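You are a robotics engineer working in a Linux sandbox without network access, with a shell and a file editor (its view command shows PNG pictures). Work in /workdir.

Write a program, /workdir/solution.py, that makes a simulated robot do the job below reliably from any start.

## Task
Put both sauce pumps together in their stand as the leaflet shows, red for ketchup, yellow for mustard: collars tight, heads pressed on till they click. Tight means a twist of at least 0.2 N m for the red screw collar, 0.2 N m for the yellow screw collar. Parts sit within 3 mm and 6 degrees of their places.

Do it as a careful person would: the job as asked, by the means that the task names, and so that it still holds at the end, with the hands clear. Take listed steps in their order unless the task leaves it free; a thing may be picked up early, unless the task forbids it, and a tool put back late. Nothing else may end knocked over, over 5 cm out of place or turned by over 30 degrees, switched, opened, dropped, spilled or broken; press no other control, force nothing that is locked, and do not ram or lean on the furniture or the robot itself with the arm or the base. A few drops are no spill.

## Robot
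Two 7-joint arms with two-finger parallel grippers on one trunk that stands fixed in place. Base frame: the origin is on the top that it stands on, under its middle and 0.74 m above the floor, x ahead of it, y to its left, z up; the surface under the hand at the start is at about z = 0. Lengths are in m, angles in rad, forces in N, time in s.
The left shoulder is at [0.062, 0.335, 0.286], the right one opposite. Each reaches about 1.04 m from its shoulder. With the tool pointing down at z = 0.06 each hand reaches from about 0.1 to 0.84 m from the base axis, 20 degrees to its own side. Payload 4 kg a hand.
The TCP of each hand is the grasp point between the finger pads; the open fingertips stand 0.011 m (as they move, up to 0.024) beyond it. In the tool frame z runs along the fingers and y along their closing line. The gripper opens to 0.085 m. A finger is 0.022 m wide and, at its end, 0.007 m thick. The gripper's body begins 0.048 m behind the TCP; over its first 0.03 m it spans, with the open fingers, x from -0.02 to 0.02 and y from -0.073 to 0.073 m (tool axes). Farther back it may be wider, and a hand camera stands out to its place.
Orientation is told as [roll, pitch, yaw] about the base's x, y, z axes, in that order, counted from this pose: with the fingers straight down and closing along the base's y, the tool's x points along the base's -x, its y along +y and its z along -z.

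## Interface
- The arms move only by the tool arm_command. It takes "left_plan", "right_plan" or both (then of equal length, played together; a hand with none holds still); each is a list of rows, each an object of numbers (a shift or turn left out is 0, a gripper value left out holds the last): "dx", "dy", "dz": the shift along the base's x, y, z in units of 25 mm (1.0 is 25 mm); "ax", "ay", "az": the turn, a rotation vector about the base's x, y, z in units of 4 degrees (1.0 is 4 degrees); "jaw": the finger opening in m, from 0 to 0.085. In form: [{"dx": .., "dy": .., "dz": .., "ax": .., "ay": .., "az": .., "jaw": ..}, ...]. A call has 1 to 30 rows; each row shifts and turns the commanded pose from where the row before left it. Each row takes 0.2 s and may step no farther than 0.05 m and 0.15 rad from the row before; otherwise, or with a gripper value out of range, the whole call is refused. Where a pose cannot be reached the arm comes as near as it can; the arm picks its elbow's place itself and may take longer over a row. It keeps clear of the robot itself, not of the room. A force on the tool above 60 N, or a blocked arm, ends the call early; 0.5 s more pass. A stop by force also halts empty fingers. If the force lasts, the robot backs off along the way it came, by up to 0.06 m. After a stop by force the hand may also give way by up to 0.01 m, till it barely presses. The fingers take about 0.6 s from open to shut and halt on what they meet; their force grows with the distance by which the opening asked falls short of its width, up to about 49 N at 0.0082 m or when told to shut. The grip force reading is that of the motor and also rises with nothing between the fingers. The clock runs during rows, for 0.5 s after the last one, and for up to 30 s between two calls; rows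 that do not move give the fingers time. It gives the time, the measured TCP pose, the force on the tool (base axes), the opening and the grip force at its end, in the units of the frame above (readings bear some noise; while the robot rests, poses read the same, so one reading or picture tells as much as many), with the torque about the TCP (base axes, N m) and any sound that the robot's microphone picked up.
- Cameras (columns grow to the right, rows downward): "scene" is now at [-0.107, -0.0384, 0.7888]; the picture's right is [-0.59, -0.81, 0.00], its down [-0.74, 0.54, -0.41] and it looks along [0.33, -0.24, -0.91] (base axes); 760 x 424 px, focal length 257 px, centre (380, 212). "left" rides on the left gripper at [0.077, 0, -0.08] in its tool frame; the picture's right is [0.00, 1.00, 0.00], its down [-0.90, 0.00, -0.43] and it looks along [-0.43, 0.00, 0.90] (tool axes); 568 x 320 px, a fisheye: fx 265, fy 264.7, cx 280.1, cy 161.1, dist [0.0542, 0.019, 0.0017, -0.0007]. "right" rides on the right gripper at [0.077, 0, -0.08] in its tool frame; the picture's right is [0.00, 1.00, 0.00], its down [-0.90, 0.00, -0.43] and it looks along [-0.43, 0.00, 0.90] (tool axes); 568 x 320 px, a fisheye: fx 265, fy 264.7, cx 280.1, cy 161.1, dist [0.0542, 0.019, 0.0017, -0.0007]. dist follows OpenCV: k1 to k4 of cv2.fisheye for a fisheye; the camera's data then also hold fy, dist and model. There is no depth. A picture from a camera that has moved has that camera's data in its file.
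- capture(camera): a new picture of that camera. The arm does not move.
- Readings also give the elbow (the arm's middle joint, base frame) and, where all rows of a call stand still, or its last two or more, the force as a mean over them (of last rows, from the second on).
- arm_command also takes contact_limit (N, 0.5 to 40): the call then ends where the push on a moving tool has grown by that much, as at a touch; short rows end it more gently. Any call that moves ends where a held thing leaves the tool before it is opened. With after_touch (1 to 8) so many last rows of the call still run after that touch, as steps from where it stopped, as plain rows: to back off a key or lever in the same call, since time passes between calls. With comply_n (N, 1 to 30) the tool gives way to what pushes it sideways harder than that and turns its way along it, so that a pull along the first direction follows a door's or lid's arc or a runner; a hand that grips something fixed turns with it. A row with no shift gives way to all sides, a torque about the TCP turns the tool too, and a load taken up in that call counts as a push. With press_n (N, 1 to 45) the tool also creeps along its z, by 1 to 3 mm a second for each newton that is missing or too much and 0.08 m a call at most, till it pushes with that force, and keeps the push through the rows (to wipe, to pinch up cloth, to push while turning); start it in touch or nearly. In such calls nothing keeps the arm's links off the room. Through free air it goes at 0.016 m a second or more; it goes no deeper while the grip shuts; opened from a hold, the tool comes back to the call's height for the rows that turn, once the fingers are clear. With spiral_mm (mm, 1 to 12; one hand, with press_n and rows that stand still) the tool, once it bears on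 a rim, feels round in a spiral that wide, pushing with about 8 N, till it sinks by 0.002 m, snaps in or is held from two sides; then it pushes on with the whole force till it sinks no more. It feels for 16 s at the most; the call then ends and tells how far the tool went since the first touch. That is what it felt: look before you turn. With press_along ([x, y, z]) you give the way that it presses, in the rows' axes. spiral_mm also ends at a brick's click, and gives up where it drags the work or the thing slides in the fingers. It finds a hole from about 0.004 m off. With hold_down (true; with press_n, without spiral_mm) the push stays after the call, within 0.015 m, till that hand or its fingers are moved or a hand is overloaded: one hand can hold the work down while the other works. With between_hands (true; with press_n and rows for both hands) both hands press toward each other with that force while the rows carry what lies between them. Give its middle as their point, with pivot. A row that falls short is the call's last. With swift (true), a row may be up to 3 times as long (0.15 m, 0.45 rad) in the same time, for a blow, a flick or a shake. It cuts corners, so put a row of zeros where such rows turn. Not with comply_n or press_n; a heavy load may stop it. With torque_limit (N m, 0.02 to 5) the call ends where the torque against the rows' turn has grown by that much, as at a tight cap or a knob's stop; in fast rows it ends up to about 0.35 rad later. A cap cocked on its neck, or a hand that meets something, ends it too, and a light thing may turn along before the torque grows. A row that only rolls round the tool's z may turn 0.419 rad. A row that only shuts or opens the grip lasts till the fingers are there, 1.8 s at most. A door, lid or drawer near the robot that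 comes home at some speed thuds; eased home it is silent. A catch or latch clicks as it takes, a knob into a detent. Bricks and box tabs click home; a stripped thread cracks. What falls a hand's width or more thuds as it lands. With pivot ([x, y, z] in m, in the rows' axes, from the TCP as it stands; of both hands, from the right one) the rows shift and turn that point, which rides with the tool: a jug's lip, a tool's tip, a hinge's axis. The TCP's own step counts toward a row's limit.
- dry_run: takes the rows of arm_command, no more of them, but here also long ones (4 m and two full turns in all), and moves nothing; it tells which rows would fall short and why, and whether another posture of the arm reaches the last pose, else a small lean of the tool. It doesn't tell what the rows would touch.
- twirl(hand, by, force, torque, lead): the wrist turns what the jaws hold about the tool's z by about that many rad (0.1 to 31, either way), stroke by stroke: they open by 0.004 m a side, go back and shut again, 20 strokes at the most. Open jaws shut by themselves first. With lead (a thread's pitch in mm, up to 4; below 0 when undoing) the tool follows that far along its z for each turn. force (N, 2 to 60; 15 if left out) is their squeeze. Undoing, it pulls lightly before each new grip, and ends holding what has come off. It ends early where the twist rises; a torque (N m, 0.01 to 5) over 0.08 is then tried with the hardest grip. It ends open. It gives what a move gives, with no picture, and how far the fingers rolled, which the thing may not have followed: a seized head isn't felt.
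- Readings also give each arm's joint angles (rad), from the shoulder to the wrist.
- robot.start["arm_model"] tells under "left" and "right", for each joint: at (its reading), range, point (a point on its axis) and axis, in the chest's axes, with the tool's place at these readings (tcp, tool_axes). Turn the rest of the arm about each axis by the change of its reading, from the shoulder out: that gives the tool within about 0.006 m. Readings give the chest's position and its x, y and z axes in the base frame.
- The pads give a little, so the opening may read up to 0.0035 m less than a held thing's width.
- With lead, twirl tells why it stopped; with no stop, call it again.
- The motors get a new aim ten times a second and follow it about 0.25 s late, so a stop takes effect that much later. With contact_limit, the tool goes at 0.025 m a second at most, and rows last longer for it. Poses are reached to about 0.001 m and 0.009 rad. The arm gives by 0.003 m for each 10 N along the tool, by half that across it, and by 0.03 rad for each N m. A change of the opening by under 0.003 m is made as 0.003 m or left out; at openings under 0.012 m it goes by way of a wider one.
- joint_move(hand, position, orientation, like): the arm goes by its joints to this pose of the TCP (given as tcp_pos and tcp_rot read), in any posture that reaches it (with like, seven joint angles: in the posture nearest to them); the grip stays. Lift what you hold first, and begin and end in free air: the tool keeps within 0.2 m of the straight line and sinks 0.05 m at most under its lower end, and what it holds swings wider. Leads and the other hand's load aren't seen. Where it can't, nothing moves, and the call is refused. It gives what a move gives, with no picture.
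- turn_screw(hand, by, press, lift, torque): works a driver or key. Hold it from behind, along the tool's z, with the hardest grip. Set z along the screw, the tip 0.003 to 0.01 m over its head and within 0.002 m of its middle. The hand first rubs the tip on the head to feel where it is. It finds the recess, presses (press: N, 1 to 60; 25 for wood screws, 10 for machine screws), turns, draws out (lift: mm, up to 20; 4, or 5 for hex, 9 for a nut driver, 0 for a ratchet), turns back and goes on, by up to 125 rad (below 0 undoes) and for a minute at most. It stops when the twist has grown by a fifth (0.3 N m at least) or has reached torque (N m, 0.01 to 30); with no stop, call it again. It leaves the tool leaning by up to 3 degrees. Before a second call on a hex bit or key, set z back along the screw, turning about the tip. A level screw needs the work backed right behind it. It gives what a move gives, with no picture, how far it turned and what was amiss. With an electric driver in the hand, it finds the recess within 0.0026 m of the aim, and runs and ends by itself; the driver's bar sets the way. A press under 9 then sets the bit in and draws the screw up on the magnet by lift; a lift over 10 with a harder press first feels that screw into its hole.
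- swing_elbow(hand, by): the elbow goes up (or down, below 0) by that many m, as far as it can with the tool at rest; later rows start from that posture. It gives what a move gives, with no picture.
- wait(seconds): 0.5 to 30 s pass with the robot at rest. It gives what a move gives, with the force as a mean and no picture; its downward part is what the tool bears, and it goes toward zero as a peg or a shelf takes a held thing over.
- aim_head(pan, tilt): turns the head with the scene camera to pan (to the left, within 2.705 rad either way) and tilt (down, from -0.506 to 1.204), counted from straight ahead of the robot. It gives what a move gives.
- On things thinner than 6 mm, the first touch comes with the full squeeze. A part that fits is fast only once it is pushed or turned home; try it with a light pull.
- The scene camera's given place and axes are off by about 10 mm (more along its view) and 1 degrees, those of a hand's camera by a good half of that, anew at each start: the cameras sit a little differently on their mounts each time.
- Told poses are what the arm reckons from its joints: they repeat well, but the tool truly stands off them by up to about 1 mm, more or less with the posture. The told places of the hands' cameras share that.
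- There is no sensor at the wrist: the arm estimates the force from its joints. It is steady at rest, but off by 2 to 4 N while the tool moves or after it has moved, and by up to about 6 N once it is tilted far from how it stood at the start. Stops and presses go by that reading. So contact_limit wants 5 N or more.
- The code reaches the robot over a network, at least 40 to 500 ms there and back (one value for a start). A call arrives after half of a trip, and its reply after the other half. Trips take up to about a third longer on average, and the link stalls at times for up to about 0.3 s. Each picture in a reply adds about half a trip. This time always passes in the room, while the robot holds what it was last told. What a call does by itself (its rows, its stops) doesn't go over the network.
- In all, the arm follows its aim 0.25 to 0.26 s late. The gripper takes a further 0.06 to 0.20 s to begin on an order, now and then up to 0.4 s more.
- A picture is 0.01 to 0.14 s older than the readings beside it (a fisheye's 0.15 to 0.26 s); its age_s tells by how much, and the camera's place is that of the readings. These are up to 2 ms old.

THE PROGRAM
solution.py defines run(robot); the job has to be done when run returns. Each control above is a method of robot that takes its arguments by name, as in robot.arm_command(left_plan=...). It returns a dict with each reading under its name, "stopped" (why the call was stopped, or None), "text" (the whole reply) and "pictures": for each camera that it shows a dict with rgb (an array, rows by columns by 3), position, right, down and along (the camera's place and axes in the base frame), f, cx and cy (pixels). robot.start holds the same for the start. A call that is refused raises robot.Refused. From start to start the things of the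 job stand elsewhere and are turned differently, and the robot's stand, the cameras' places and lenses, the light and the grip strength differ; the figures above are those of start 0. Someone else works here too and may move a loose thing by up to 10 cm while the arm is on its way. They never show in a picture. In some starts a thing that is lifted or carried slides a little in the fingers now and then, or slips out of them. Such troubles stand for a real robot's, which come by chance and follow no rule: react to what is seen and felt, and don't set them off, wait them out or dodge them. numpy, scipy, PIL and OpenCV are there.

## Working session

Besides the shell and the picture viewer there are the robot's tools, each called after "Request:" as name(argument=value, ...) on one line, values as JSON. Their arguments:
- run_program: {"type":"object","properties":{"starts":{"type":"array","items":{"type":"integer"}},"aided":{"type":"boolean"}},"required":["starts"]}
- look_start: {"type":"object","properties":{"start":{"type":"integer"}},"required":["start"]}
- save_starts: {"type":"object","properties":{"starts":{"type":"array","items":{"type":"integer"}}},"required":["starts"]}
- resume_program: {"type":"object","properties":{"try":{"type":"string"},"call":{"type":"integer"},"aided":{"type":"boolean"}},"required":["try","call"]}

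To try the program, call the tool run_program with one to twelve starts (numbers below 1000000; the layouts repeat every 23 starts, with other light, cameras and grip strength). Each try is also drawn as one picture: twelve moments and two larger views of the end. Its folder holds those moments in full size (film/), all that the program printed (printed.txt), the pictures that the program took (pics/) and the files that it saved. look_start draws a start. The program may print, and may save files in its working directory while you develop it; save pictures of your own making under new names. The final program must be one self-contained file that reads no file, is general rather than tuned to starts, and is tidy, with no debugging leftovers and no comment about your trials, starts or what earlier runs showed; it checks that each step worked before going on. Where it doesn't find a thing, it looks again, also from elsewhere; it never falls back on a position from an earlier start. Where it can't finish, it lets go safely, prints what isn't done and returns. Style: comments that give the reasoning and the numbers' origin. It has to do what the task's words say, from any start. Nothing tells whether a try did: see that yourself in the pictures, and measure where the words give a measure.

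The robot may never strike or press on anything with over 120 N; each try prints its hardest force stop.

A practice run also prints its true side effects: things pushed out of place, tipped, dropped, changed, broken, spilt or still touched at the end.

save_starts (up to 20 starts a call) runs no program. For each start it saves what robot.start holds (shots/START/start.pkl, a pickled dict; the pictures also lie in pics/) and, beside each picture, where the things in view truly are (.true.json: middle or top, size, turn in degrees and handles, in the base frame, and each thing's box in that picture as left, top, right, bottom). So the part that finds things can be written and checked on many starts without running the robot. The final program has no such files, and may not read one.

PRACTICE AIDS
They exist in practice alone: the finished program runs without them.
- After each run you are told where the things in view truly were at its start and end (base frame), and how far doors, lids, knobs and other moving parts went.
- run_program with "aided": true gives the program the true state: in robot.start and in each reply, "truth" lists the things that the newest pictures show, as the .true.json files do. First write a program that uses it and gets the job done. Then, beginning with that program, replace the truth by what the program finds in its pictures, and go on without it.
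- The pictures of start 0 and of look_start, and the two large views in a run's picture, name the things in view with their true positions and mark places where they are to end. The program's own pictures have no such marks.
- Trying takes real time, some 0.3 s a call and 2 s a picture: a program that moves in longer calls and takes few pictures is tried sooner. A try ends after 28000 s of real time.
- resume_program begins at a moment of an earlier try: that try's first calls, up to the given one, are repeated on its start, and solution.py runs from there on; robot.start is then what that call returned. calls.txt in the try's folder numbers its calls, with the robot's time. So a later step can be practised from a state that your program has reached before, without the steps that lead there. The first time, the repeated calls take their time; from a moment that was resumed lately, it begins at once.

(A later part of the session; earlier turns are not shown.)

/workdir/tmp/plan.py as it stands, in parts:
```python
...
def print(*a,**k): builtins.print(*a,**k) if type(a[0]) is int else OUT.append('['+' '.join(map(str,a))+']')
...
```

Request:
run_program(starts=[245,246,247,248,249,250,251,252,253,254,255,256])

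```text
start 245: the program ran to its end; ended at 1838 s after 1102 calls; force stops 0; side effects: none; picture: runs/033_start245/film.png
truly, at the start (base frame, m): sauce jar middle [0.747, -0.413, 0.05], turned 3.0 degrees; red jar lid middle [0.923, -0.347, 0.013], turned -142.0 degrees; pump barrel middle [0.824, -0.168, 0.057], turned -114.0 degrees; valve ball middle [0.608, -0.236, 0.027], turned 115.0 degrees; pump spring middle [0.593, -0.11, 0.026], turned 42.0 degrees; red plunger middle [0.789, -0.11, 0.033], turned -112.0 degrees; sauce jar middle [0.112, 0.175, 0.05], turned -11.0 degrees; yellow jar lid middle [0.392, 0.246, 0.013], turned -10.0 degrees; pump barrel middle [0.496, 0.174, 0.057], turned -134.0 degrees; valve ball middle [0.341, 0.11, 0.027], turned 137.0 degrees; pump spring middle [0.243, -0.018, 0.02], turned -143.0 degrees; yellow plunger middle [0.556, 0.033, 0.033], turned 103.0 degrees; red screw collar middle [0.459, -0.211, 0.012], turned 148.0 degrees; red pump head middle [0.712, -0.056, 0.015], turned -180.0 degrees; yellow screw collar middle [0.192, 0.259, 0.012], turned -176.0 degrees; yellow pump head middle [0.267, 0.333, 0.015], turned 43.0 degrees
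truly, at the end (base frame, m): sauce jar middle [0.532, -0.109, 0.056], turned -45.0 degrees; red jar lid middle [0.532, -0.109, 0.112], turned -46.0 degrees; pump spring middle [0.532, -0.109, 0.089], turned 66.0 degrees; sauce jar middle [0.458, -0.034, 0.056], turned 135.0 degrees; yellow jar lid middle [0.458, -0.034, 0.112], turned -46.0 degrees; pump barrel middle [0.531, -0.109, 0.07], turned -157.0 degrees; valve ball middle [0.458, -0.034, 0.073], turned 177.0 degrees; pump spring middle [0.458, -0.035, 0.089], turned -152.0 degrees; yellow plunger middle [0.458, -0.035, 0.142], turned 96.0 degrees; red screw collar middle [0.532, -0.109, 0.125], turned 144.0 degrees; red pump head middle [0.553, -0.087, 0.178], turned 135.0 degrees; yellow screw collar middle [0.458, -0.034, 0.125], turned 162.0 degrees; yellow pump head middle [0.479, -0.013, 0.179], turned 135.0 degrees
red spring: the spring is not where it was
red head: the red head does not stay in line
red pump: done
yellow pump: done

start 246: the program ran to its end; ended at 1573 s after 921 calls; force stops 0; side effects: none; picture: runs/033_start246/film.png
truly, at the start (base frame, m): sauce jar middle [0.696, -0.433, 0.05], turned 65.0 degrees; red jar lid middle [0.859, -0.194, 0.013], turned 107.0 degrees; pump barrel middle [0.648, -0.046, 0.057], turned 148.0 degrees; pump spring middle [0.47, -0.337, 0.02], turned -15.0 degrees; red plunger middle [0.597, -0.011, 0.008], turned 136.0 degrees; sauce jar middle [0.075, 0.158, 0.05], turned 39.0 degrees; yellow jar lid middle [0.315, 0.25, 0.013], turned 12.0 degrees; pump barrel middle [0.549, -0.162, 0.063], turned 47.0 degrees; valve ball middle [0.314, 0.016, 0.027], turned 133.0 degrees; pump spring middle [0.316, 0.412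, 0.02], turned -173.0 degrees; yellow plunger middle [0.418, -0.151, 0.033], turned 29.0 degrees; red screw collar middle [0.46, -0.247, 0.012], turned 19.0 degrees; red pump head middle [0.735, -0.084, 0.015], turned -19.0 degrees; yellow screw collar middle [0.448, 0.068, 0.015], turned -38.0 degrees; yellow pump head middle [0.478, 0.165, 0.015], turned 0.0 degrees; leaflet middle [0.231, -0.237, 0.133], turned 136.0 degrees
truly, at the end (base frame, m): sauce jar middle [0.532, -0.108, 0.056], turned -44.0 degrees; red jar lid middle [0.532, -0.107, 0.112], turned 136.0 degrees; red plunger middle [0.532, -0.108, 0.142], turned 137.0 degrees; sauce jar middle [0.459, -0.033, 0.056], turned -45.0 degrees; yellow jar lid middle [0.459, -0.033, 0.112], turned -46.0 degrees; yellow plunger middle [0.459, -0.033, 0.142], turned 42.0 degrees; red screw collar middle [0.532, -0.107, 0.125], turned 35.0 degrees; red pump head middle [0.553, -0.086, 0.178], turned 135.0 degrees; yellow screw collar middle [0.459, -0.033, 0.125], turned -40.0 degrees; yellow pump head middle [0.48, -0.011, 0.178], turned 136.0 degrees
yellow spring: the spring is not where it was
red pump: done
yellow pump: done

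start 247: the program ran to its end; ended at 1546 s after 871 calls; force stops 0; side effects: none; picture: runs/033_start247/film.png
truly, at the start (base frame, m): sauce jar middle [0.746, -0.494, 0.05], turned 157.0 degrees; red jar lid middle [0.857, -0.318, 0.013], turned -132.0 degrees; pump barrel middle [0.684, -0.134, 0.057], turned -50.0 degrees; valve ball middle [0.622, -0.183, 0.027], turned 127.0 degrees; pump spring middle [0.458, -0.164, 0.02], turned 130.0 degrees; red plunger middle [0.522, -0.416, 0.033], turned -5.0 degrees; sauce jar middle [0.403, 0.181, 0.05], turned 58.0 degrees; yellow jar lid middle [0.281, 0.272, 0.013], turned 3.0 degrees; pump barrel middle [0.184, 0.198, 0.057], turned -108.0 degrees; valve ball middle [0.37, 0.025, 0.027], turned 134.0 degrees; pump spring middle [0.166, 0.355, 0.02], turned 148.0 degrees; yellow plunger middle [0.349, -0.149, 0.033], turned 34.0 degrees; red screw collar middle [0.768, -0.34, 0.012], turned -168.0 degrees; red pump head middle [0.803, -0.182, 0.015], turned 11.0 degrees; yellow screw collar middle [0.158, 0.066, 0.012], turned 123.0 degrees; yellow pump head middle [0.663, -0.036, 0.015], turned -138.0 degrees
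truly, at the end (base frame, m): sauce jar middle [0.458, -0.034, 0.056], turned 135.0 degrees; red jar lid middle [0.53, -0.107, 0.112], turned -46.0 degrees; pump barrel middle [0.53, -0.108, 0.07], turned -49.0 degrees; pump spring middle [0.53, -0.108, 0.089], turned 81.0 degrees; sauce jar middle [0.53, -0.107, 0.056], turned -45.0 degrees; yellow jar lid middle [0.459, -0.034, 0.112], turned -46.0 degrees; valve ball middle [0.53, -0.108, 0.073], turned 120.0 degrees; yellow plunger middle [0.459, -0.033, 0.142], turned 34.0 degrees; red screw collar middle [0.53, -0.107, 0.125], turned 177.0 degrees; red pump head middle [0.552, -0.085, 0.178], turned 135.0 degrees; yellow screw collar middle [0.459, -0.034, 0.125], turned 56.0 degrees; yellow pump head middle [0.48, -0.011, 0.178], turned 134.0 degrees
red spring: the spring is not where it was
red pump: done
yellow pump: done

start 248: the program ran to its end; ended at 1619 s after 938 calls; force stops 0; side effects: none; picture: runs/033_start248/film.png
truly, at the start (base frame, m): sauce jar middle [0.812, -0.369, 0.05], turned 180.0 degrees; red jar lid middle [0.701, 0.0, 0.013], turned 58.0 degrees; pump barrel middle [0.649, -0.427, 0.057], turned 7.0 degrees; valve ball middle [0.66, -0.164, 0.027], turned 133.0 degrees; pump spring middle [0.79, -0.088, 0.02], turned -78.0 degrees; red plunger middle [0.465, -0.211, 0.033], turned 76.0 degrees; sauce jar middle [0.365, 0.297, 0.05], turned -114.0 degrees; yellow jar lid middle [0.174, 0.261, 0.013], turned 143.0 degrees; pump barrel middle [0.375, -0.133, 0.057], turned -35.0 degrees; valve ball middle [0.375, 0.128, 0.027], turned 168.0 degrees; pump spring middle [0.481, -0.034, 0.026], turned -62.0 degrees; yellow plunger middle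 [0.466, 0.161, 0.033], turned 76.0 degrees; red screw collar middle [0.63, -0.054, 0.012], turned -76.0 degrees; red pump head middle [0.539, -0.416, 0.015], turned -31.0 degrees; yellow screw collar middle [0.231, -0.001, 0.012], turned 30.0 degrees; yellow pump head middle [0.565, 0.123, 0.015], turned -80.0 degrees
truly, at the end (base frame, m): sauce jar middle [0.458, -0.033, 0.056], turned -45.0 degrees; red jar lid middle [0.532, -0.108, 0.112], turned -45.0 degrees; red plunger middle [0.531, -0.108, 0.142], turned 85.0 degrees; sauce jar middle [0.532, -0.108, 0.056], turned 136.0 degrees; yellow jar lid middle [0.458, -0.033, 0.112], turned 135.0 degrees; yellow plunger middle [0.457, -0.033, 0.142], turned 66.0 degrees; red screw collar middle [0.532, -0.108, 0.125], turned -86.0 degrees; red pump head middle [0.552, -0.086, 0.179], turned 135.0 degrees; yellow screw collar middle [0.458, -0.033, 0.125], turned -10.0 degrees; yellow pump head middle [0.479, -0.01, 0.178], turned 136.0 degrees
red pump: done
yellow pump: done

start 249: the program ran to its end; ended at 1662 s after 981 calls; force stops 0; side effects: none; picture: runs/033_start249/film.png
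truly, at the start (base frame, m): sauce jar middle [0.719, -0.49, 0.05], turned -124.0 degrees; red jar lid middle [0.872, -0.367, 0.013], turned -67.0 degrees; pump barrel middle [0.406, 0.021, 0.057], turned 158.0 degrees; valve ball middle [0.604, -0.179, 0.027], turned 141.0 degrees; pump spring middle [0.856, -0.268, 0.02], turned -34.0 degrees; red plunger middle [0.603, -0.372, 0.033], turned 68.0 degrees; sauce jar middle [0.426, 0.185, 0.05], turned -160.0 degrees; yellow jar lid middle [0.286, 0.267, 0.013], turned 44.0 degrees; pump barrel middle [0.552, 0.056, 0.057], turned -73.0 degrees; valve ball middle [0.35, 0.06, 0.027], turned 135.0 degrees; pump spring middle [0.449, 0.275, 0.02], turned 14.0 degrees; yellow plunger middle [0.475, 0.092, 0.033], turned 102.0 degrees; red screw collar middle [0.648, -0.04, 0.012], turned -96.0 degrees; red pump head middle [0.747, -0.136, 0.015], turned -3.0 degrees; yellow screw collar middle [0.229, 0.041, 0.018], turned -70.0 degrees; yellow pump head middle [0.127, 0.15, 0.015], turned 128.0 degrees
truly, at the end (base frame, m): sauce jar middle [0.458, -0.036, 0.056], turned -45.0 degrees; red jar lid middle [0.531, -0.108, 0.112], turned -45.0 degrees; pump barrel middle [0.532, -0.108, 0.07], turned 137.0 degrees; valve ball middle [0.532, -0.108, 0.073], turned 73.0 degrees; pump spring middle [0.458, -0.035, 0.089], turned -9.0 degrees; red plunger middle [0.532, -0.108, 0.142], turned 118.0 degrees; sauce jar middle [0.532, -0.108, 0.056], turned 136.0 degrees; yellow jar lid middle [0.458, -0.035, 0.112], turned -46.0 degrees; pump barrel middle [0.458, -0.035, 0.07], turned -64.0 degrees; pump spring middle [0.532, -0.108, 0.089], turned -11.0 degrees; red screw collar middle [0.531, -0.108, 0.125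], turned -114.0 degrees; red pump head middle [0.554, -0.086, 0.178], turned 134.0 degrees; yellow screw collar middle [0.458, -0.035, 0.125], turned -135.0 degrees; yellow pump head middle [0.479, -0.014, 0.178], turned 135.0 degrees
red jar: the jar is not where it was
red collar: the red collar does not go into its place
red pump: done
yellow pump: done

start 250: the program ran to its end; ended at 2319 s after 1324 calls; force stops 0; side effects: none; picture: runs/033_start250/film.png
truly, at the start (base frame, m): sauce jar middle [1.016, 0.037, 0.05], turned 108.0 degrees; red jar lid middle [1.031, 0.203, 0.013], turned -168.0 degrees; pump barrel middle [0.637, 0.017, 0.057], turned -149.0 degrees; pump spring middle [0.714, 0.229, 0.02], turned 74.0 degrees; red plunger middle [0.728, 0.286, 0.033], turned -115.0 degrees; sauce jar middle [0.119, 0.057, 0.05], turned -174.0 degrees; yellow jar lid middle [0.202, 0.33, 0.013], turned 144.0 degrees; pump barrel middle [0.367, -0.019, 0.057], turned -54.0 degrees; valve ball middle [0.328, 0.154, 0.027], turned 147.0 degrees; pump spring middle [0.078, 0.212, 0.02], turned -52.0 degrees; yellow plunger middle [0.393, 0.214, 0.033], turned 0.0 degrees; red screw collar middle [0.684, 0.119, 0.015], turned -167.0 degrees; red pump head middle [0.558, 0.031, 0.015], turned -154.0 degrees; yellow screw collar middle [0.403, 0.312, 0.012], turned -103.0 degrees; yellow pump head middle [0.529, 0.265, 0.015], turned 123.0 degrees; drying board middle [0.27, 0.157, 0.02], turned 147.0 degrees
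truly, at the end (base frame, m): sauce jar middle [0.498, 0.15, 0.056], turned 1.0 degrees; red jar lid middle [0.602, 0.15, 0.112], turned 180.0 degrees; red plunger middle [0.602, 0.15, 0.142], turned -130.0 degrees; sauce jar middle [0.602, 0.15, 0.056], turned 1.0 degrees; yellow jar lid middle [0.498, 0.15, 0.112], turned 180.0 degrees; yellow plunger middle [0.498, 0.15, 0.142], turned 1.0 degrees; red screw collar middle [0.602, 0.15, 0.125], turned 180.0 degrees; red pump head middle [0.632, 0.141, 0.177], turned 73.0 degrees; yellow screw collar middle [0.498, 0.15, 0.125], turned -145.0 degrees; yellow pump head middle [0.497, 0.181, 0.178], turned -180.0 degrees
yellow jar: the jar slipped out of the fingers
red lid: the red lid lies otherwise than it seemed from afar
yellow spring: the spring slipped out of the fingers
yellow spring: the fingers met something on their way to the spring
yellow spring: the fingers met something on their way to the spring
red head: the red head does not stay in line
red head: the red head does not stay in line
red pump: done
yellow pump: done

start 251: the program ran to its end; ended at 1261 s after 799 calls; force stops 0; side effects: none; picture: runs/033_start251/film.png
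truly, at the start (base frame, m): sauce jar middle [0.826, -0.383, 0.05], turned -6.0 degrees; red jar lid middle [0.871, -0.225, 0.013], turned -127.0 degrees; pump barrel middle [0.83, -0.137, 0.057], turned -137.0 degrees; valve ball middle [0.601, -0.237, 0.027], turned 136.0 degrees; pump spring middle [0.468, -0.211, 0.02], turned 139.0 degrees; red plunger middle [0.492, -0.256, 0.033], turned 151.0 degrees; sauce jar middle [0.453, 0.141, 0.05], turned 56.0 degrees; yellow jar lid middle [0.299, 0.268, 0.013], turned 140.0 degrees; pump barrel middle [0.672, -0.129, 0.057], turned 62.0 degrees; valve ball middle [0.354, 0.056, 0.027], turned 137.0 degrees; pump spring middle [0.418, -0.183, 0.02], turned 103.0 degrees; yellow plunger middle [0.578, 0.127, 0.033], turned -37.0 degrees; red screw collar middle [0.739, -0.099, 0.012], turned -5.0 degrees; red pump head middle [0.574, -0.493, 0.015], turned 26.0 degrees; yellow screw collar middle [0.366, -0.141, 0.012], turned 82.0 degrees; yellow pump head middle [0.532, 0.055, 0.015], turned 101.0 degrees
truly, at the end (base frame, m): sauce jar middle [0.459, -0.033, 0.056], turned 136.0 degrees; red jar lid middle [0.531, -0.108, 0.112], turned -44.0 degrees; pump barrel middle [0.459, -0.033, 0.071], turned -65.0 degrees; valve ball middle [0.459, -0.033, 0.073], turned -121.0 degrees; pump spring middle [0.459, -0.033, 0.089], turned 159.0 degrees; red plunger middle [0.531, -0.108, 0.142], turned 166.0 degrees; sauce jar middle [0.531, -0.108, 0.056], turned -44.0 degrees; yellow jar lid middle [0.459, -0.033, 0.112], turned 135.0 degrees; pump barrel middle [0.531, -0.108, 0.07], turned 60.0 degrees; valve ball middle [0.531, -0.108, 0.073], turned -143.0 degrees; pump spring middle [0.531, -0.108, 0.089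], turned 93.0 degrees; yellow plunger middle [0.459, -0.033, 0.142], turned -40.0 degrees; red screw collar middle [0.531, -0.108, 0.125], turned 14.0 degrees; red pump head middle [0.553, -0.086, 0.179], turned 134.0 degrees; yellow screw collar middle [0.459, -0.033, 0.125], turned 85.0 degrees; yellow pump head middle [0.481, -0.011, 0.179], turned 135.0 degrees
red pump: done
yellow pump: done

start 252: the program ran to its end; ended at 1399 s after 886 calls; force stops 0; side effects: none; picture: runs/033_start252/film.png
truly, at the start (base frame, m): sauce jar middle [0.843, -0.345, 0.05], turned 121.0 degrees; red jar lid middle [0.926, -0.259, 0.013], turned 39.0 degrees; pump barrel middle [0.548, -0.212, 0.057], turned -157.0 degrees; valve ball middle [0.635, -0.221, 0.027], turned 142.0 degrees; pump spring middle [0.689, -0.092, 0.02], turned 86.0 degrees; red plunger middle [0.465, -0.114, 0.039], turned -162.0 degrees; sauce jar middle [0.069, 0.203, 0.05], turned 38.0 degrees; yellow jar lid middle [0.512, 0.13, 0.013], turned -84.0 degrees; pump barrel middle [0.384, -0.169, 0.057], turned -69.0 degrees; valve ball middle [0.352, 0.079, 0.027], turned 130.0 degrees; pump spring middle [0.323, 0.219, 0.02], turned -69.0 degrees; yellow plunger middle [0.303, -0.049, 0.033], turned -1.0 degrees; red screw collar middle [0.746, -0.126, 0.012], turned 6.0 degrees; red pump head middle [0.602, -0.371, 0.015], turned 48.0 degrees; yellow screw collar middle [0.246, -0.01, 0.012], turned -137.0 degrees; yellow pump head middle [0.583, -0.005, 0.015], turned 76.0 degrees
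truly, at the end (base frame, m): sauce jar middle [0.532, -0.107, 0.056], turned 136.0 degrees; red jar lid middle [0.532, -0.107, 0.112], turned -45.0 degrees; pump barrel middle [0.458, -0.034, 0.071], turned -125.0 degrees; pump spring middle [0.531, -0.107, 0.089], turned 89.0 degrees; red plunger middle [0.531, -0.107, 0.142], turned -156.0 degrees; sauce jar middle [0.458, -0.034, 0.056], turned 136.0 degrees; yellow jar lid middle [0.458, -0.034, 0.112], turned -43.0 degrees; pump barrel middle [0.531, -0.107, 0.071], turned -75.0 degrees; valve ball middle [0.458, -0.034, 0.073], turned 92.0 degrees; pump spring middle [0.458, -0.033, 0.089], turned -102.0 degrees; yellow plunger middle [0.458, -0.034, 0.142], turned -14.0 degrees; red screw collar middle [0.532, -0.107, 0.125], turned 35.0 degrees; red pump head middle [0.553, -0.085, 0.178], turned 135.0 degrees; yellow screw collar middle [0.458, -0.034, 0.125], turned -167.0 degrees; yellow pump head middle [0.48, -0.013, 0.178], turned 135.0 degrees
red lid: the red lid is not where it was
red pump: done
yellow pump: done

start 253: the program ran to its end; ended at 1545 s after 919 calls; force stops 0; side effects: none; picture: runs/033_start253/film.png
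truly, at the start (base frame, m): sauce jar middle [0.066, -0.161, 0.05], turned -20.0 degrees; red jar lid middle [0.207, -0.29, 0.013], turned 89.0 degrees; pump barrel middle [0.529, -0.284, 0.057], turned -83.0 degrees; valve ball middle [0.33, -0.11, 0.027], turned 15.0 degrees; pump spring middle [0.266, 0.001, 0.009], turned -5.0 degrees; red plunger middle [0.466, -0.03, 0.033], turned -17.0 degrees; sauce jar middle [0.955, -0.11, 0.05], turned -165.0 degrees; yellow jar lid middle [0.922, -0.297, 0.013], turned 79.0 degrees; pump barrel middle [1.05, -0.125, 0.057], turned 43.0 degrees; valve ball middle [0.732, -0.112, 0.027], turned 7.0 degrees; pump spring middle [0.586, -0.273, 0.02], turned -169.0 degrees; yellow plunger middle [0.789, -0.361, 0.033], turned -121.0 degrees; red screw collar middle [0.419, -0.121, 0.015], turned 98.0 degrees; red pump head middle [0.362, -0.288, 0.015], turned 175.0 degrees; yellow screw collar middle [0.554, -0.048, 0.012], turned 71.0 degrees; yellow pump head middle [0.762, -0.209, 0.015], turned 124.0 degrees
truly, at the end (base frame, m): sauce jar middle [0.602, -0.149, 0.056], turned 0.0 degrees; red jar lid middle [0.497, -0.151, 0.112], turned 179.0 degrees; pump barrel middle [0.496, -0.151, 0.071], turned -69.0 degrees; valve ball middle [0.602, -0.149, 0.073], turned -33.0 degrees; pump spring middle [0.602, -0.149, 0.089], turned -9.0 degrees; red plunger middle [0.497, -0.151, 0.142], turned -42.0 degrees; sauce jar middle [0.497, -0.151, 0.056], turned -180.0 degrees; yellow jar lid middle [0.602, -0.149, 0.112], turned -1.0 degrees; pump barrel middle [0.602, -0.149, 0.07], turned 71.0 degrees; pump spring middle [0.496, -0.151, 0.089], turned -155.0 degrees; yellow plunger middle [0.602, -0.149, 0.142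], turned -96.0 degrees; red screw collar middle [0.497, -0.151, 0.125], turned 67.0 degrees; red pump head middle [0.496, -0.182, 0.177], turned 0.0 degrees; yellow screw collar middle [0.602, -0.149, 0.125], turned 41.0 degrees; yellow pump head middle [0.602, -0.18, 0.178], turned 0.0 degrees
yellow jar: the jar is not where it was
yellow lid: the yellow lid lies otherwise than it seemed from afar
red pump: done
yellow pump: done

start 254: the program ran to its end; ended at 1964 s after 1130 calls; force stops 0; side effects: none; picture: runs/033_start254/film.png
truly, at the start (base frame, m): sauce jar middle [0.839, -0.235, 0.05], turned 135.0 degrees; red jar lid middle [0.724, -0.135, 0.013], turned -154.0 degrees; pump barrel middle [0.39, -0.186, 0.057], turned 110.0 degrees; valve ball middle [0.617, -0.248, 0.027], turned 122.0 degrees; pump spring middle [0.728, -0.026, 0.02], turned 81.0 degrees; red plunger middle [0.362, -0.105, 0.008], turned -48.0 degrees; sauce jar middle [0.121, 0.138, 0.05], turned -168.0 degrees; yellow jar lid middle [0.201, 0.298, 0.013], turned 126.0 degrees; pump barrel middle [0.511, -0.063, 0.063], turned 126.0 degrees; valve ball middle [0.355, 0.038, 0.027], turned 150.0 degrees; pump spring middle [0.302, 0.231, 0.02], turned 49.0 degrees; yellow plunger middle [0.591, 0.074, 0.033], turned 135.0 degrees; red screw collar middle [0.819, -0.372, 0.012], turned 20.0 degrees; red pump head middle [0.645, 0.002, 0.015], turned 154.0 degrees; yellow screw collar middle [0.418, 0.188, 0.012], turned 109.0 degrees; yellow pump head middle [0.535, 0.128, 0.015], turned -67.0 degrees
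truly, at the end (base frame, m): sauce jar middle [0.532, -0.106, 0.056], turned 135.0 degrees; red jar lid middle [0.532, -0.106, 0.112], turned -45.0 degrees; sauce jar middle [0.458, -0.033, 0.056], turned 135.0 degrees; yellow jar lid middle [0.458, -0.033, 0.112], turned 135.0 degrees; yellow plunger middle [0.458, -0.032, 0.142], turned 123.0 degrees; red screw collar middle [0.532, -0.106, 0.125], turned 89.0 degrees; red pump head middle [0.554, -0.084, 0.178], turned 136.0 degrees; yellow screw collar middle [0.458, -0.033, 0.125], turned 79.0 degrees; yellow pump head middle [0.479, -0.01, 0.178], turned 135.0 degrees
yellow lid: the yellow lid slipped out of the fingers
yellow head: the yellow head does not stay in line
red pump: done
yellow pump: done

start 255: the program ran to its end; ended at 1521 s after 926 calls; force stops 0; side effects: none; picture: runs/033_start255/film.png
truly, at the start (base frame, m): sauce jar middle [0.756, -0.398, 0.05], turned -91.0 degrees; red jar lid middle [0.675, -0.035, 0.013], turned 133.0 degrees; pump barrel middle [0.677, -0.29, 0.067], turned -163.0 degrees; valve ball middle [0.624, -0.176, 0.027], turned 135.0 degrees; pump spring middle [0.79, -0.069, 0.02], turned 166.0 degrees; red plunger middle [0.912, -0.273, 0.033], turned -106.0 degrees; sauce jar middle [0.112, 0.165, 0.05], turned 46.0 degrees; yellow jar lid middle [0.32, 0.289, 0.013], turned -60.0 degrees; pump barrel middle [0.172, 0.274, 0.057], turned 176.0 degrees; valve ball middle [0.373, 0.04, 0.027], turned 138.0 degrees; pump spring middle [0.162, 0.04, 0.02], turned -8.0 degrees; yellow plunger middle [0.508, 0.119, 0.033], turned -95.0 degrees; red screw collar middle [0.75, -0.143, 0.012], turned -11.0 degrees; red pump head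 middle [0.381, -0.184, 0.015], turned 53.0 degrees; yellow screw collar middle [0.576, 0.032, 0.012], turned -176.0 degrees; yellow pump head middle [0.461, 0.188, 0.015], turned 30.0 degrees
truly, at the end (base frame, m): sauce jar middle [0.532, -0.107, 0.056], turned -44.0 degrees; red jar lid middle [0.532, -0.106, 0.112], turned 135.0 degrees; pump barrel middle [0.532, -0.107, 0.071], turned -140.0 degrees; valve ball middle [0.459, -0.035, 0.073], turned 84.0 degrees; pump spring middle [0.532, -0.106, 0.089], turned -177.0 degrees; red plunger middle [0.532, -0.106, 0.142], turned -42.0 degrees; sauce jar middle [0.458, -0.036, 0.056], turned -45.0 degrees; yellow jar lid middle [0.459, -0.035, 0.112], turned -46.0 degrees; pump barrel middle [0.459, -0.035, 0.071], turned 169.0 degrees; valve ball middle [0.532, -0.107, 0.073], turned 71.0 degrees; pump spring middle [0.458, -0.035, 0.089], turned -74.0 degrees; yellow plunger middle [0.458, -0.035, 0.142], turned -114.0 degrees; red screw collar middle [0.532, -0.106, 0.125], turned 28.0 degrees; red pump head middle [0.554, -0.085, 0.178], turned 134.0 degrees; yellow screw collar middle [0.459, -0.035, 0.125], turned 172.0 degrees; yellow pump head middle [0.48, -0.014, 0.179], turned 135.0 degrees
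yellow barrel: the barrel slipped out of the fingers
yellow barrel: no hand can move the barrel
yellow spring: the spring is not where it was
yellow collar: the yellow collar is not where it was
red pump: done
yellow pump: done

start 256: the program ran to its end; ended at 1289 s after 822 calls; force stops 0; side effects: none; picture: runs/033_start256/film.png
truly, at the start (base frame, m): sauce jar middle [0.294, -0.386, 0.05], turned -172.0 degrees; red jar lid middle [0.598, -0.379, 0.013], turned 163.0 degrees; pump barrel middle [0.389, -0.365, 0.057], turned 174.0 degrees; valve ball middle [0.422, -0.134, 0.027], turned 81.0 degrees; pump spring middle [0.649, -0.152, 0.02], turned -33.0 degrees; red plunger middle [0.356, 0.096, 0.033], turned 62.0 degrees; sauce jar middle [0.474, 0.531, 0.05], turned -6.0 degrees; yellow jar lid middle [0.547, 0.39, 0.013], turned 53.0 degrees; pump barrel middle [0.443, 0.088, 0.063], turned -40.0 degrees; valve ball middle [0.369, 0.247, 0.027], turned 67.0 degrees; pump spring middle [0.573, 0.191, 0.02], turned 35.0 degrees; yellow plunger middle [0.338, 0.143, 0.033], turned 103.0 degrees; red screw collar middle [0.585, -0.008, 0.012], turned -53.0 degrees; red pump head middle [0.522, -0.144, 0.015], turned -57.0 degrees; yellow screw collar middle [0.386, 0.502, 0.012], turned 43.0 degrees; yellow pump head middle [0.61, 0.088, 0.015], turned 56.0 degrees
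truly, at the end (base frame, m): sauce jar middle [0.451, -0.002, 0.056], turned -89.0 degrees; red jar lid middle [0.451, -0.003, 0.112], turned -90.0 degrees; red plunger middle [0.451, -0.003, 0.142], turned 45.0 degrees; sauce jar middle [0.45, 0.102, 0.056], turned -89.0 degrees; yellow jar lid middle [0.45, 0.102, 0.112], turned 92.0 degrees; red screw collar middle [0.451, -0.003, 0.125], turned -51.0 degrees; red pump head middle [0.481, -0.003, 0.179], turned 89.0 degrees; yellow screw collar middle [0.45, 0.102, 0.125], turned -23.0 degrees; yellow pump head middle [0.48, 0.103, 0.179], turned 90.0 degrees
red pump: done
yellow pump: done
```

```bash
cd /workdir; ls runs/033_start250 runs/033_start250/pics | head -30; ls runs/033_start250/pics | wc -l; tail -150 runs/033_start250/calls.txt | cut -c1-220
```

```text
runs/033_start250:
calls.txt
film
film.png
pics
printed.txt
solution.py

runs/033_start250/pics:
000_left.json
000_left.png
000_right.json
000_right.png
000_scene.json
000_scene.png
010_left.json
010_left.png
014_left.json
014_left.png
019_left.json
019_left.png
023_left.json
023_left.png
026_left.json
026_left.png
030_left.json
030_left.png
034_left.json
034_left.png
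037_left.json
546
1175 2091.0 s arm_command
1176 2092.3 s arm_command
1177 2093.4 s arm_command
1178 2094.7 s arm_command
1179 2096.0 s wait
1180 2096.2 s capture
1181 2100.0 s joint_move
1182 2101.2 s wait
1183 2101.4 s capture
1184 2103.0 s joint_move
1185 2107.9 s joint_move
1186 2109.2 s wait
1187 2109.4 s capture
1188 2114.1 s joint_move
1189 2115.4 s wait
1190 2115.6 s capture
1191 2121.0 s joint_move
1192 2122.3 s joint_move
1193 2123.6 s wait
1194 2123.8 s capture
1195 2125.9 s arm_command
1196 2127.6 s arm_command
1197 2128.9 s wait
1198 2129.1 s capture
1199 2130.4 s arm_command
1200 2131.7 s arm_command
1201 2132.7 s arm_command
1202 2134.0 s arm_command
1203 2135.3 s arm_command
1204 2136.4 s arm_command
1205 2137.9 s arm_command
1206 2139.2 s wait
1207 2139.4 s capture
1208 2143.0 s joint_move
1209 2144.3 s wait
1210 2144.5 s capture
1211 2146.0 s joint_move
1212 2151.0 s joint_move
1213 2152.3 s wait
1214 2152.5 s capture
1215 2155.9 s joint_move
1216 2157.2 s wait
1217 2157.4 s capture
1218 2161.7 s joint_move
1219 2163.0 s wait
1220 2163.2 s capture
1221 2165.1 s arm_command
1222 2166.8 s arm_command
1223 2168.1 s wait
1224 2168.3 s capture
1225 2169.6 s arm_command
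1226 2170.9 s arm_command
1227 2171.8 s arm_command
1228 2172.7 s arm_command
1229 2173.8 s arm_command
1230 2175.1 s arm_command
1231 2176.2 s arm_command
1232 2177.7 s arm_command
1233 2179.0 s wait
1234 2179.2 s capture
1235 2183.0 s joint_move
1236 2184.3 s wait
1237 2184.5 s capture
1238 2188.1 s joint_move
1239 2189.4 s wait
1240 2189.6 s capture
1241 2194.4 s joint_move
1242 2195.7 s wait
1243 2195.8 s capture
1244 2197.2 s arm_command
1245 2200.0 s joint_move
1246 2203.4 s joint_move
1247 2204.7 s joint_move
1248 2206.0 s wait
1249 2206.2 s capture
1250 2208.4 s arm_command
1251 2209.7 s wait
1252 2209.9 s capture
1253 2211.5 s arm_command
1254 2213.2 s arm_command
1255 2214.5 s wait
1256 2214.7 s capture
1257 2215.7 s arm_command
1258 2216.6 s arm_command
1259 2217.5 s arm_command
1260 2219.5 s arm_command
1261 2220.8 s arm_command
1262 2222.9 s arm_command
1263 2224.2 s wait
1264 2224.4 s capture
1265 2226.1 s joint_move
1266 2230.3 s joint_move
1267 2231.2 s arm_command
1268 2232.4 s wait
1269 2232.7 s capture
1270 2234.0 s arm_command
1271 2235.3 s wait
1272 2235.5 s capture
1273 2237.0 s arm_command
1274 2240.1 s arm_command
1275 2242.1 s arm_command
1276 2243.4 s arm_command
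1277 2244.5 s arm_command
1278 2246.0 s arm_command
1279 2247.3 s arm_command
1280 2248.4 s arm_command
1281 2250.2 s arm_command
1282 2251.5 s wait
1283 2251.7 s capture
1284 2257.3 s joint_move
1285 2258.6 s wait
1286 2258.8 s capture
1287 2262.8 s joint_move
1288 2264.0 s wait
1289 2264.2 s capture
1290 2267.1 s joint_move
1291 2268.4 s wait
1292 2268.6 s capture
1293 2270.7 s joint_move
1294 2272.4 s arm_command
1295 2273.9 s arm_command
1296 2275.4 s arm_command
1297 2276.9 s arm_command
1298 2278.4 s arm_command
1299 2279.9 s arm_command
1300 2281.3 s arm_command
1301 2282.8 s arm_command
1302 2284.3 s arm_command
1303 2285.8 s arm_command
1304 2287.3 s arm_command
1305 2288.8 s arm_command
1306 2290.3 s arm_command
1307 2291.8 s arm_command
1308 2293.3 s arm_command
1309 2294.8 s arm_command
1310 2296.1 s arm_command
1311 2297.4 s arm_command
1312 2298.8 s arm_command
1313 2300.2 s wait
1314 2300.3 s capture
1315 2303.3 s joint_move
1316 2304.6 s wait
1317 2304.8 s capture
1318 2308.7 s joint_move
1319 2310.0 s wait
1320 2310.2 s capture
1321 2314.2 s joint_move
1322 2315.4 s wait
1323 2315.7 s capture
1324 2319.3 s joint_move
```

View /workdir/runs/033_start250/film.png

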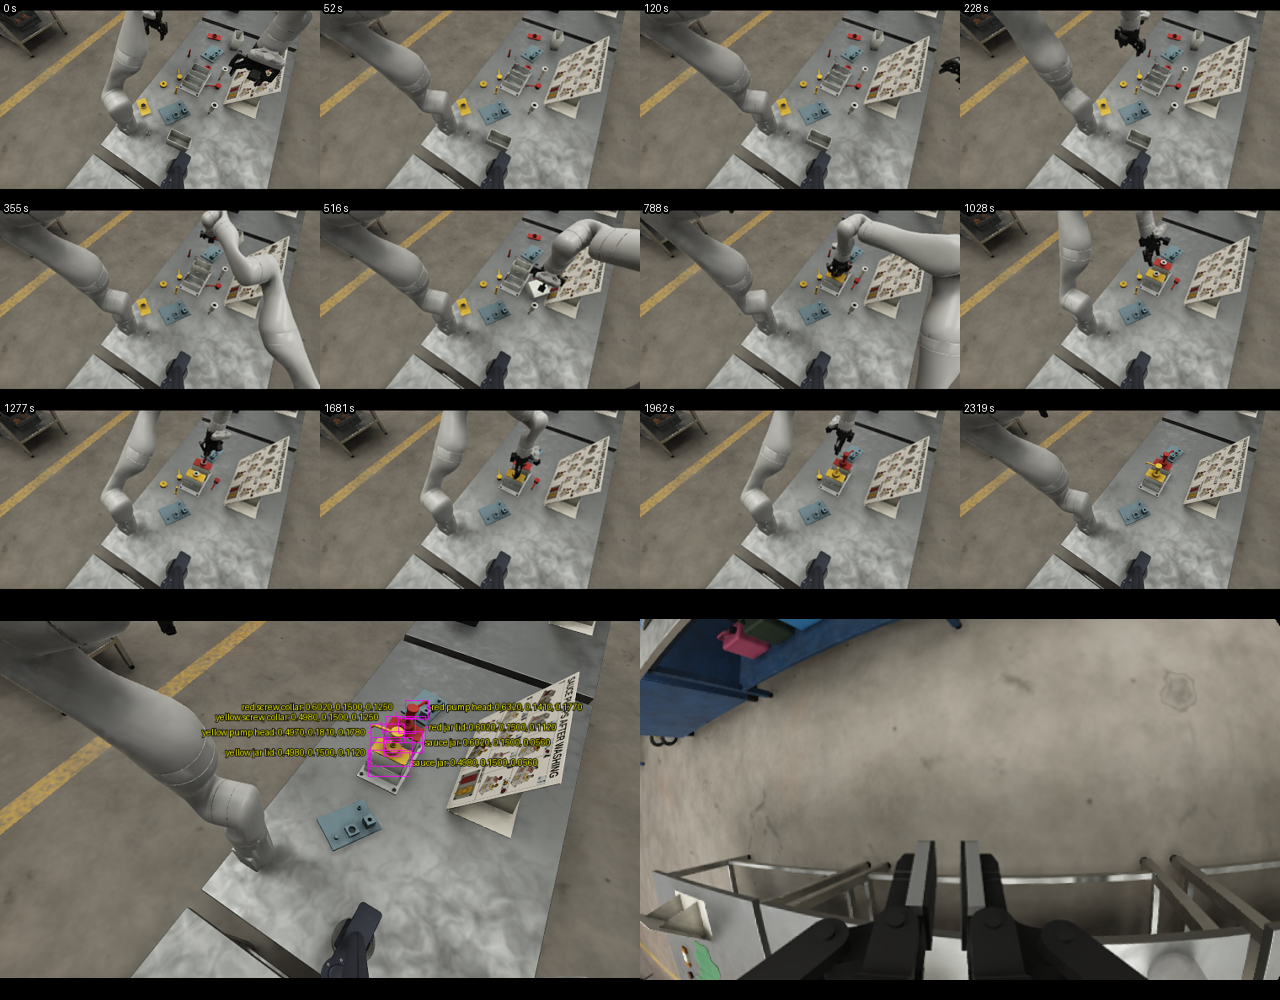

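```bash
cd /workdir && grep -n twirl runs/033_start250/calls.txt; ls runs/033_start250/pics/*.png | sed 's/.*pics.//' | sort -n | tail -135 | tr '\n' ' '; cat runs/033_start250/pics/$(ls runs/033_start250/pics | grep json | sort -n | tail -1); sed -n 960,1175p runs/033_start250/calls.txt | awk '{printf "%s:%s ", $1, substr($4,1,3)}'
```

```text
853:853 1536.7 s twirl
909:909 1681.3 s twirl
730_left.png 733_left.png 745_left.png 749_left.png 752_left.png 756_left.png 762_left.png 766_left.png 770_left.png 784_left.png 788_left.png 792_left.png 795_left.png 799_left.png 805_left.png 809_left.png 812_left.png 824_left.png 827_left.png 829_left.png 832_left.png 835_left.png 838_left.png 841_left.png 845_left.png 855_left.png 858_left.png 863_left.png 866_left.png 870_left.png 876_left.png 881_left.png 884_left.png 893_left.png 896_left.png 899_left.png 902_left.png 906_left.png 914_left.png 917_left.png 920_left.png 923_left.png 927_left.png 933_left.png 938_left.png 941_left.png 950_left.png 953_left.png 956_left.png 959_left.png 963_left.png 971_left.png 974_left.png 979_left.png 982_left.png 986_left.png 993_left.png 998_left.png 1001_left.png 1015_left.png 1019_left.png 1022_left.png 1026_left.png 1049_left.png 1052_left.png 1056_left.png 1059_left.png 1063_left.png 1067_left.png 1076_left.png 1079_left.png 1083_left.png 1087_left.png 1090_left.png 1094_left.png 1104_left.png 1107_left.png 1111_left.png 1114_left.png 1117_left.png 1121_left.png 1130_left.png 1133_left.png 1137_left.png 1140_left.png 1143_left.png 1147_left.png 1157_left.png 1160_left.png 1164_left.png 1167_left.png 1170_left.png 1174_left.png 1183_left.png 1186_left.png 1190_left.png 1195_left.png 1198_left.png 1202_left.png 1212_left.png 1215_left.png 1220_left.png 1225_left.png 1228_left.png 1232_left.png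 1241_left.png 1244_left.png 1248_left.png 1251_left.png 1255_left.png 1259_left.png 1268_left.png 1271_left.png 1275_left.png 1278_left.png 1281_left.png 1285_left.png 1296_left.png 1299_left.png 1302_left.png 1305_left.png 1311_left.png 1314_left.png 1318_left.png 1326_left.png 1331_left.png 1334_left.png 1345_left.png 1348_left.png 1351_left.png 1354_left.png 1377_left.png 1380_left.png 1383_left.png 1386_left.png {"position": [0.4291, 0.2721, 0.3389], "right": [0.868, 0.4966, -0.0014], "down": [0.3511, -0.6116, 0.7089], "along": [0.3511, -0.6159, -0.7053], "f": 265.0, "cx": 280.1, "cy": 161.1, "fy": 264.7, "dist": [0.0542, 0.019, 0.0017, -0.0007], "model": "fisheye", "age_s": 0.171}960:joi 961:wai 962:cap 963:joi 964:wai 965:cap 966:joi 967:wai 968:cap 969:joi 970:arm 971:arm 972:arm 973:arm 974:arm 975:arm 976:arm 977:arm 978:arm 979:arm 980:arm 981:arm 982:arm 983:arm 984:arm 985:arm 986:arm 987:arm 988:arm 989:arm 990:wai 991:cap 992:joi 993:wai 994:cap 995:joi 996:joi 997:wai 998:cap 999:joi 1000:wai 1001:cap 1002:joi 1003:joi 1004:wai 1005:cap 1006:arm 1007:arm 1008:wai 1009:cap 1010:arm 1011:arm 1012:arm 1013:arm 1014:arm 1015:arm 1016:arm 1017:wai 1018:cap 1019:joi 1020:wai 1021:cap 1022:joi 1023:joi 1024:wai 1025:cap 1026:joi 1027:wai 1028:cap 1029:joi 1030:wai 1031:cap 1032:arm 1033:arm 1034:wai 1035:cap 1036:arm 1037:arm 1038:arm 1039:arm 1040:arm 1041:arm 1042:arm 1043:arm 1044:wai 1045:cap 1046:joi 1047:wai 1048:cap 1049:joi 1050:joi 1051:wai 1052:cap 1053:joi 1054:wai 1055:cap 1056:joi 1057:wai 1058:cap 1059:arm 1060:arm 1061:wai 1062:cap 1063:arm 1064:arm 1065:arm 1066:arm 1067:arm 1068:arm 1069:arm 1070:wai 1071:cap 1072:joi 1073:wai 1074:cap 1075:joi 1076:joi 1077:wai 1078:cap 1079:joi 1080:wai 1081:cap 1082:joi 1083:wai 1084:cap 1085:arm 1086:arm 1087:wai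 1088:cap 1089:arm 1090:arm 1091:arm 1092:arm 1093:arm 1094:arm 1095:arm 1096:wai 1097:cap 1098:joi 1099:wai 1100:cap 1101:joi 1102:joi 1103:wai 1104:cap 1105:joi 1106:wai 1107:cap 1108:joi 1109:wai 1110:cap 1111:arm 1112:arm 1113:wai 1114:cap 1115:arm 1116:arm 1117:arm 1118:arm 1119:arm 1120:arm 1121:arm 1122:wai 1123:cap 1124:joi 1125:wai 1126:cap 1127:joi 1128:joi 1129:wai 1130:cap 1131:joi 1132:joi 1133:joi 1134:wai 1135:cap 1136:joi 1137:wai 1138:cap 1139:arm 1140:arm 1141:wai 1142:cap 1143:arm 1144:arm 1145:arm 1146:arm 1147:arm 1148:arm 1149:arm 1150:arm 1151:wai 1152:cap 1153:joi 1154:wai 1155:cap 1156:joi 1157:joi 1158:wai 1159:cap 1160:joi 1161:joi 1162:joi 1163:wai 1164:cap 1165:joi 1166:wai 1167:cap 1168:arm 1169:arm 1170:wai 1171:cap 1172:arm 1173:arm 1174:arm 1175:arm 
```

```bash
cd /workdir && python3 - <<'E'
import glob,cv2,numpy as np
fs=sorted(glob.glob('runs/033_start250/pics/*_left.png'),key=lambda f:int(f.split('/')[-1].split('_')[0]))
fs=[f for f in fs if 986<=int(f.split('/')[-1].split('_')[0])<=1305]
print(len(fs))
def tile(f):
    im=cv2.imread(f)[20:300,134:434]; im=cv2.resize(im,(200,187),interpolation=cv2.INTER_AREA)
    cv2.putText(im,f.split('/')[-1].split('_')[0],(3,14),0,.5,(255,255,255),2); return im
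T=[tile(f) for f in fs]
while len(T)%8: T.append(T[0]*0)
M=np.vstack([np.hstack(T[i:i+8]) for i in range(0,len(T),8)])
cv2.imwrite('tmp/m250.png',M); print(M.shape)
E
```

```text
66
(1683, 1600, 3)
```

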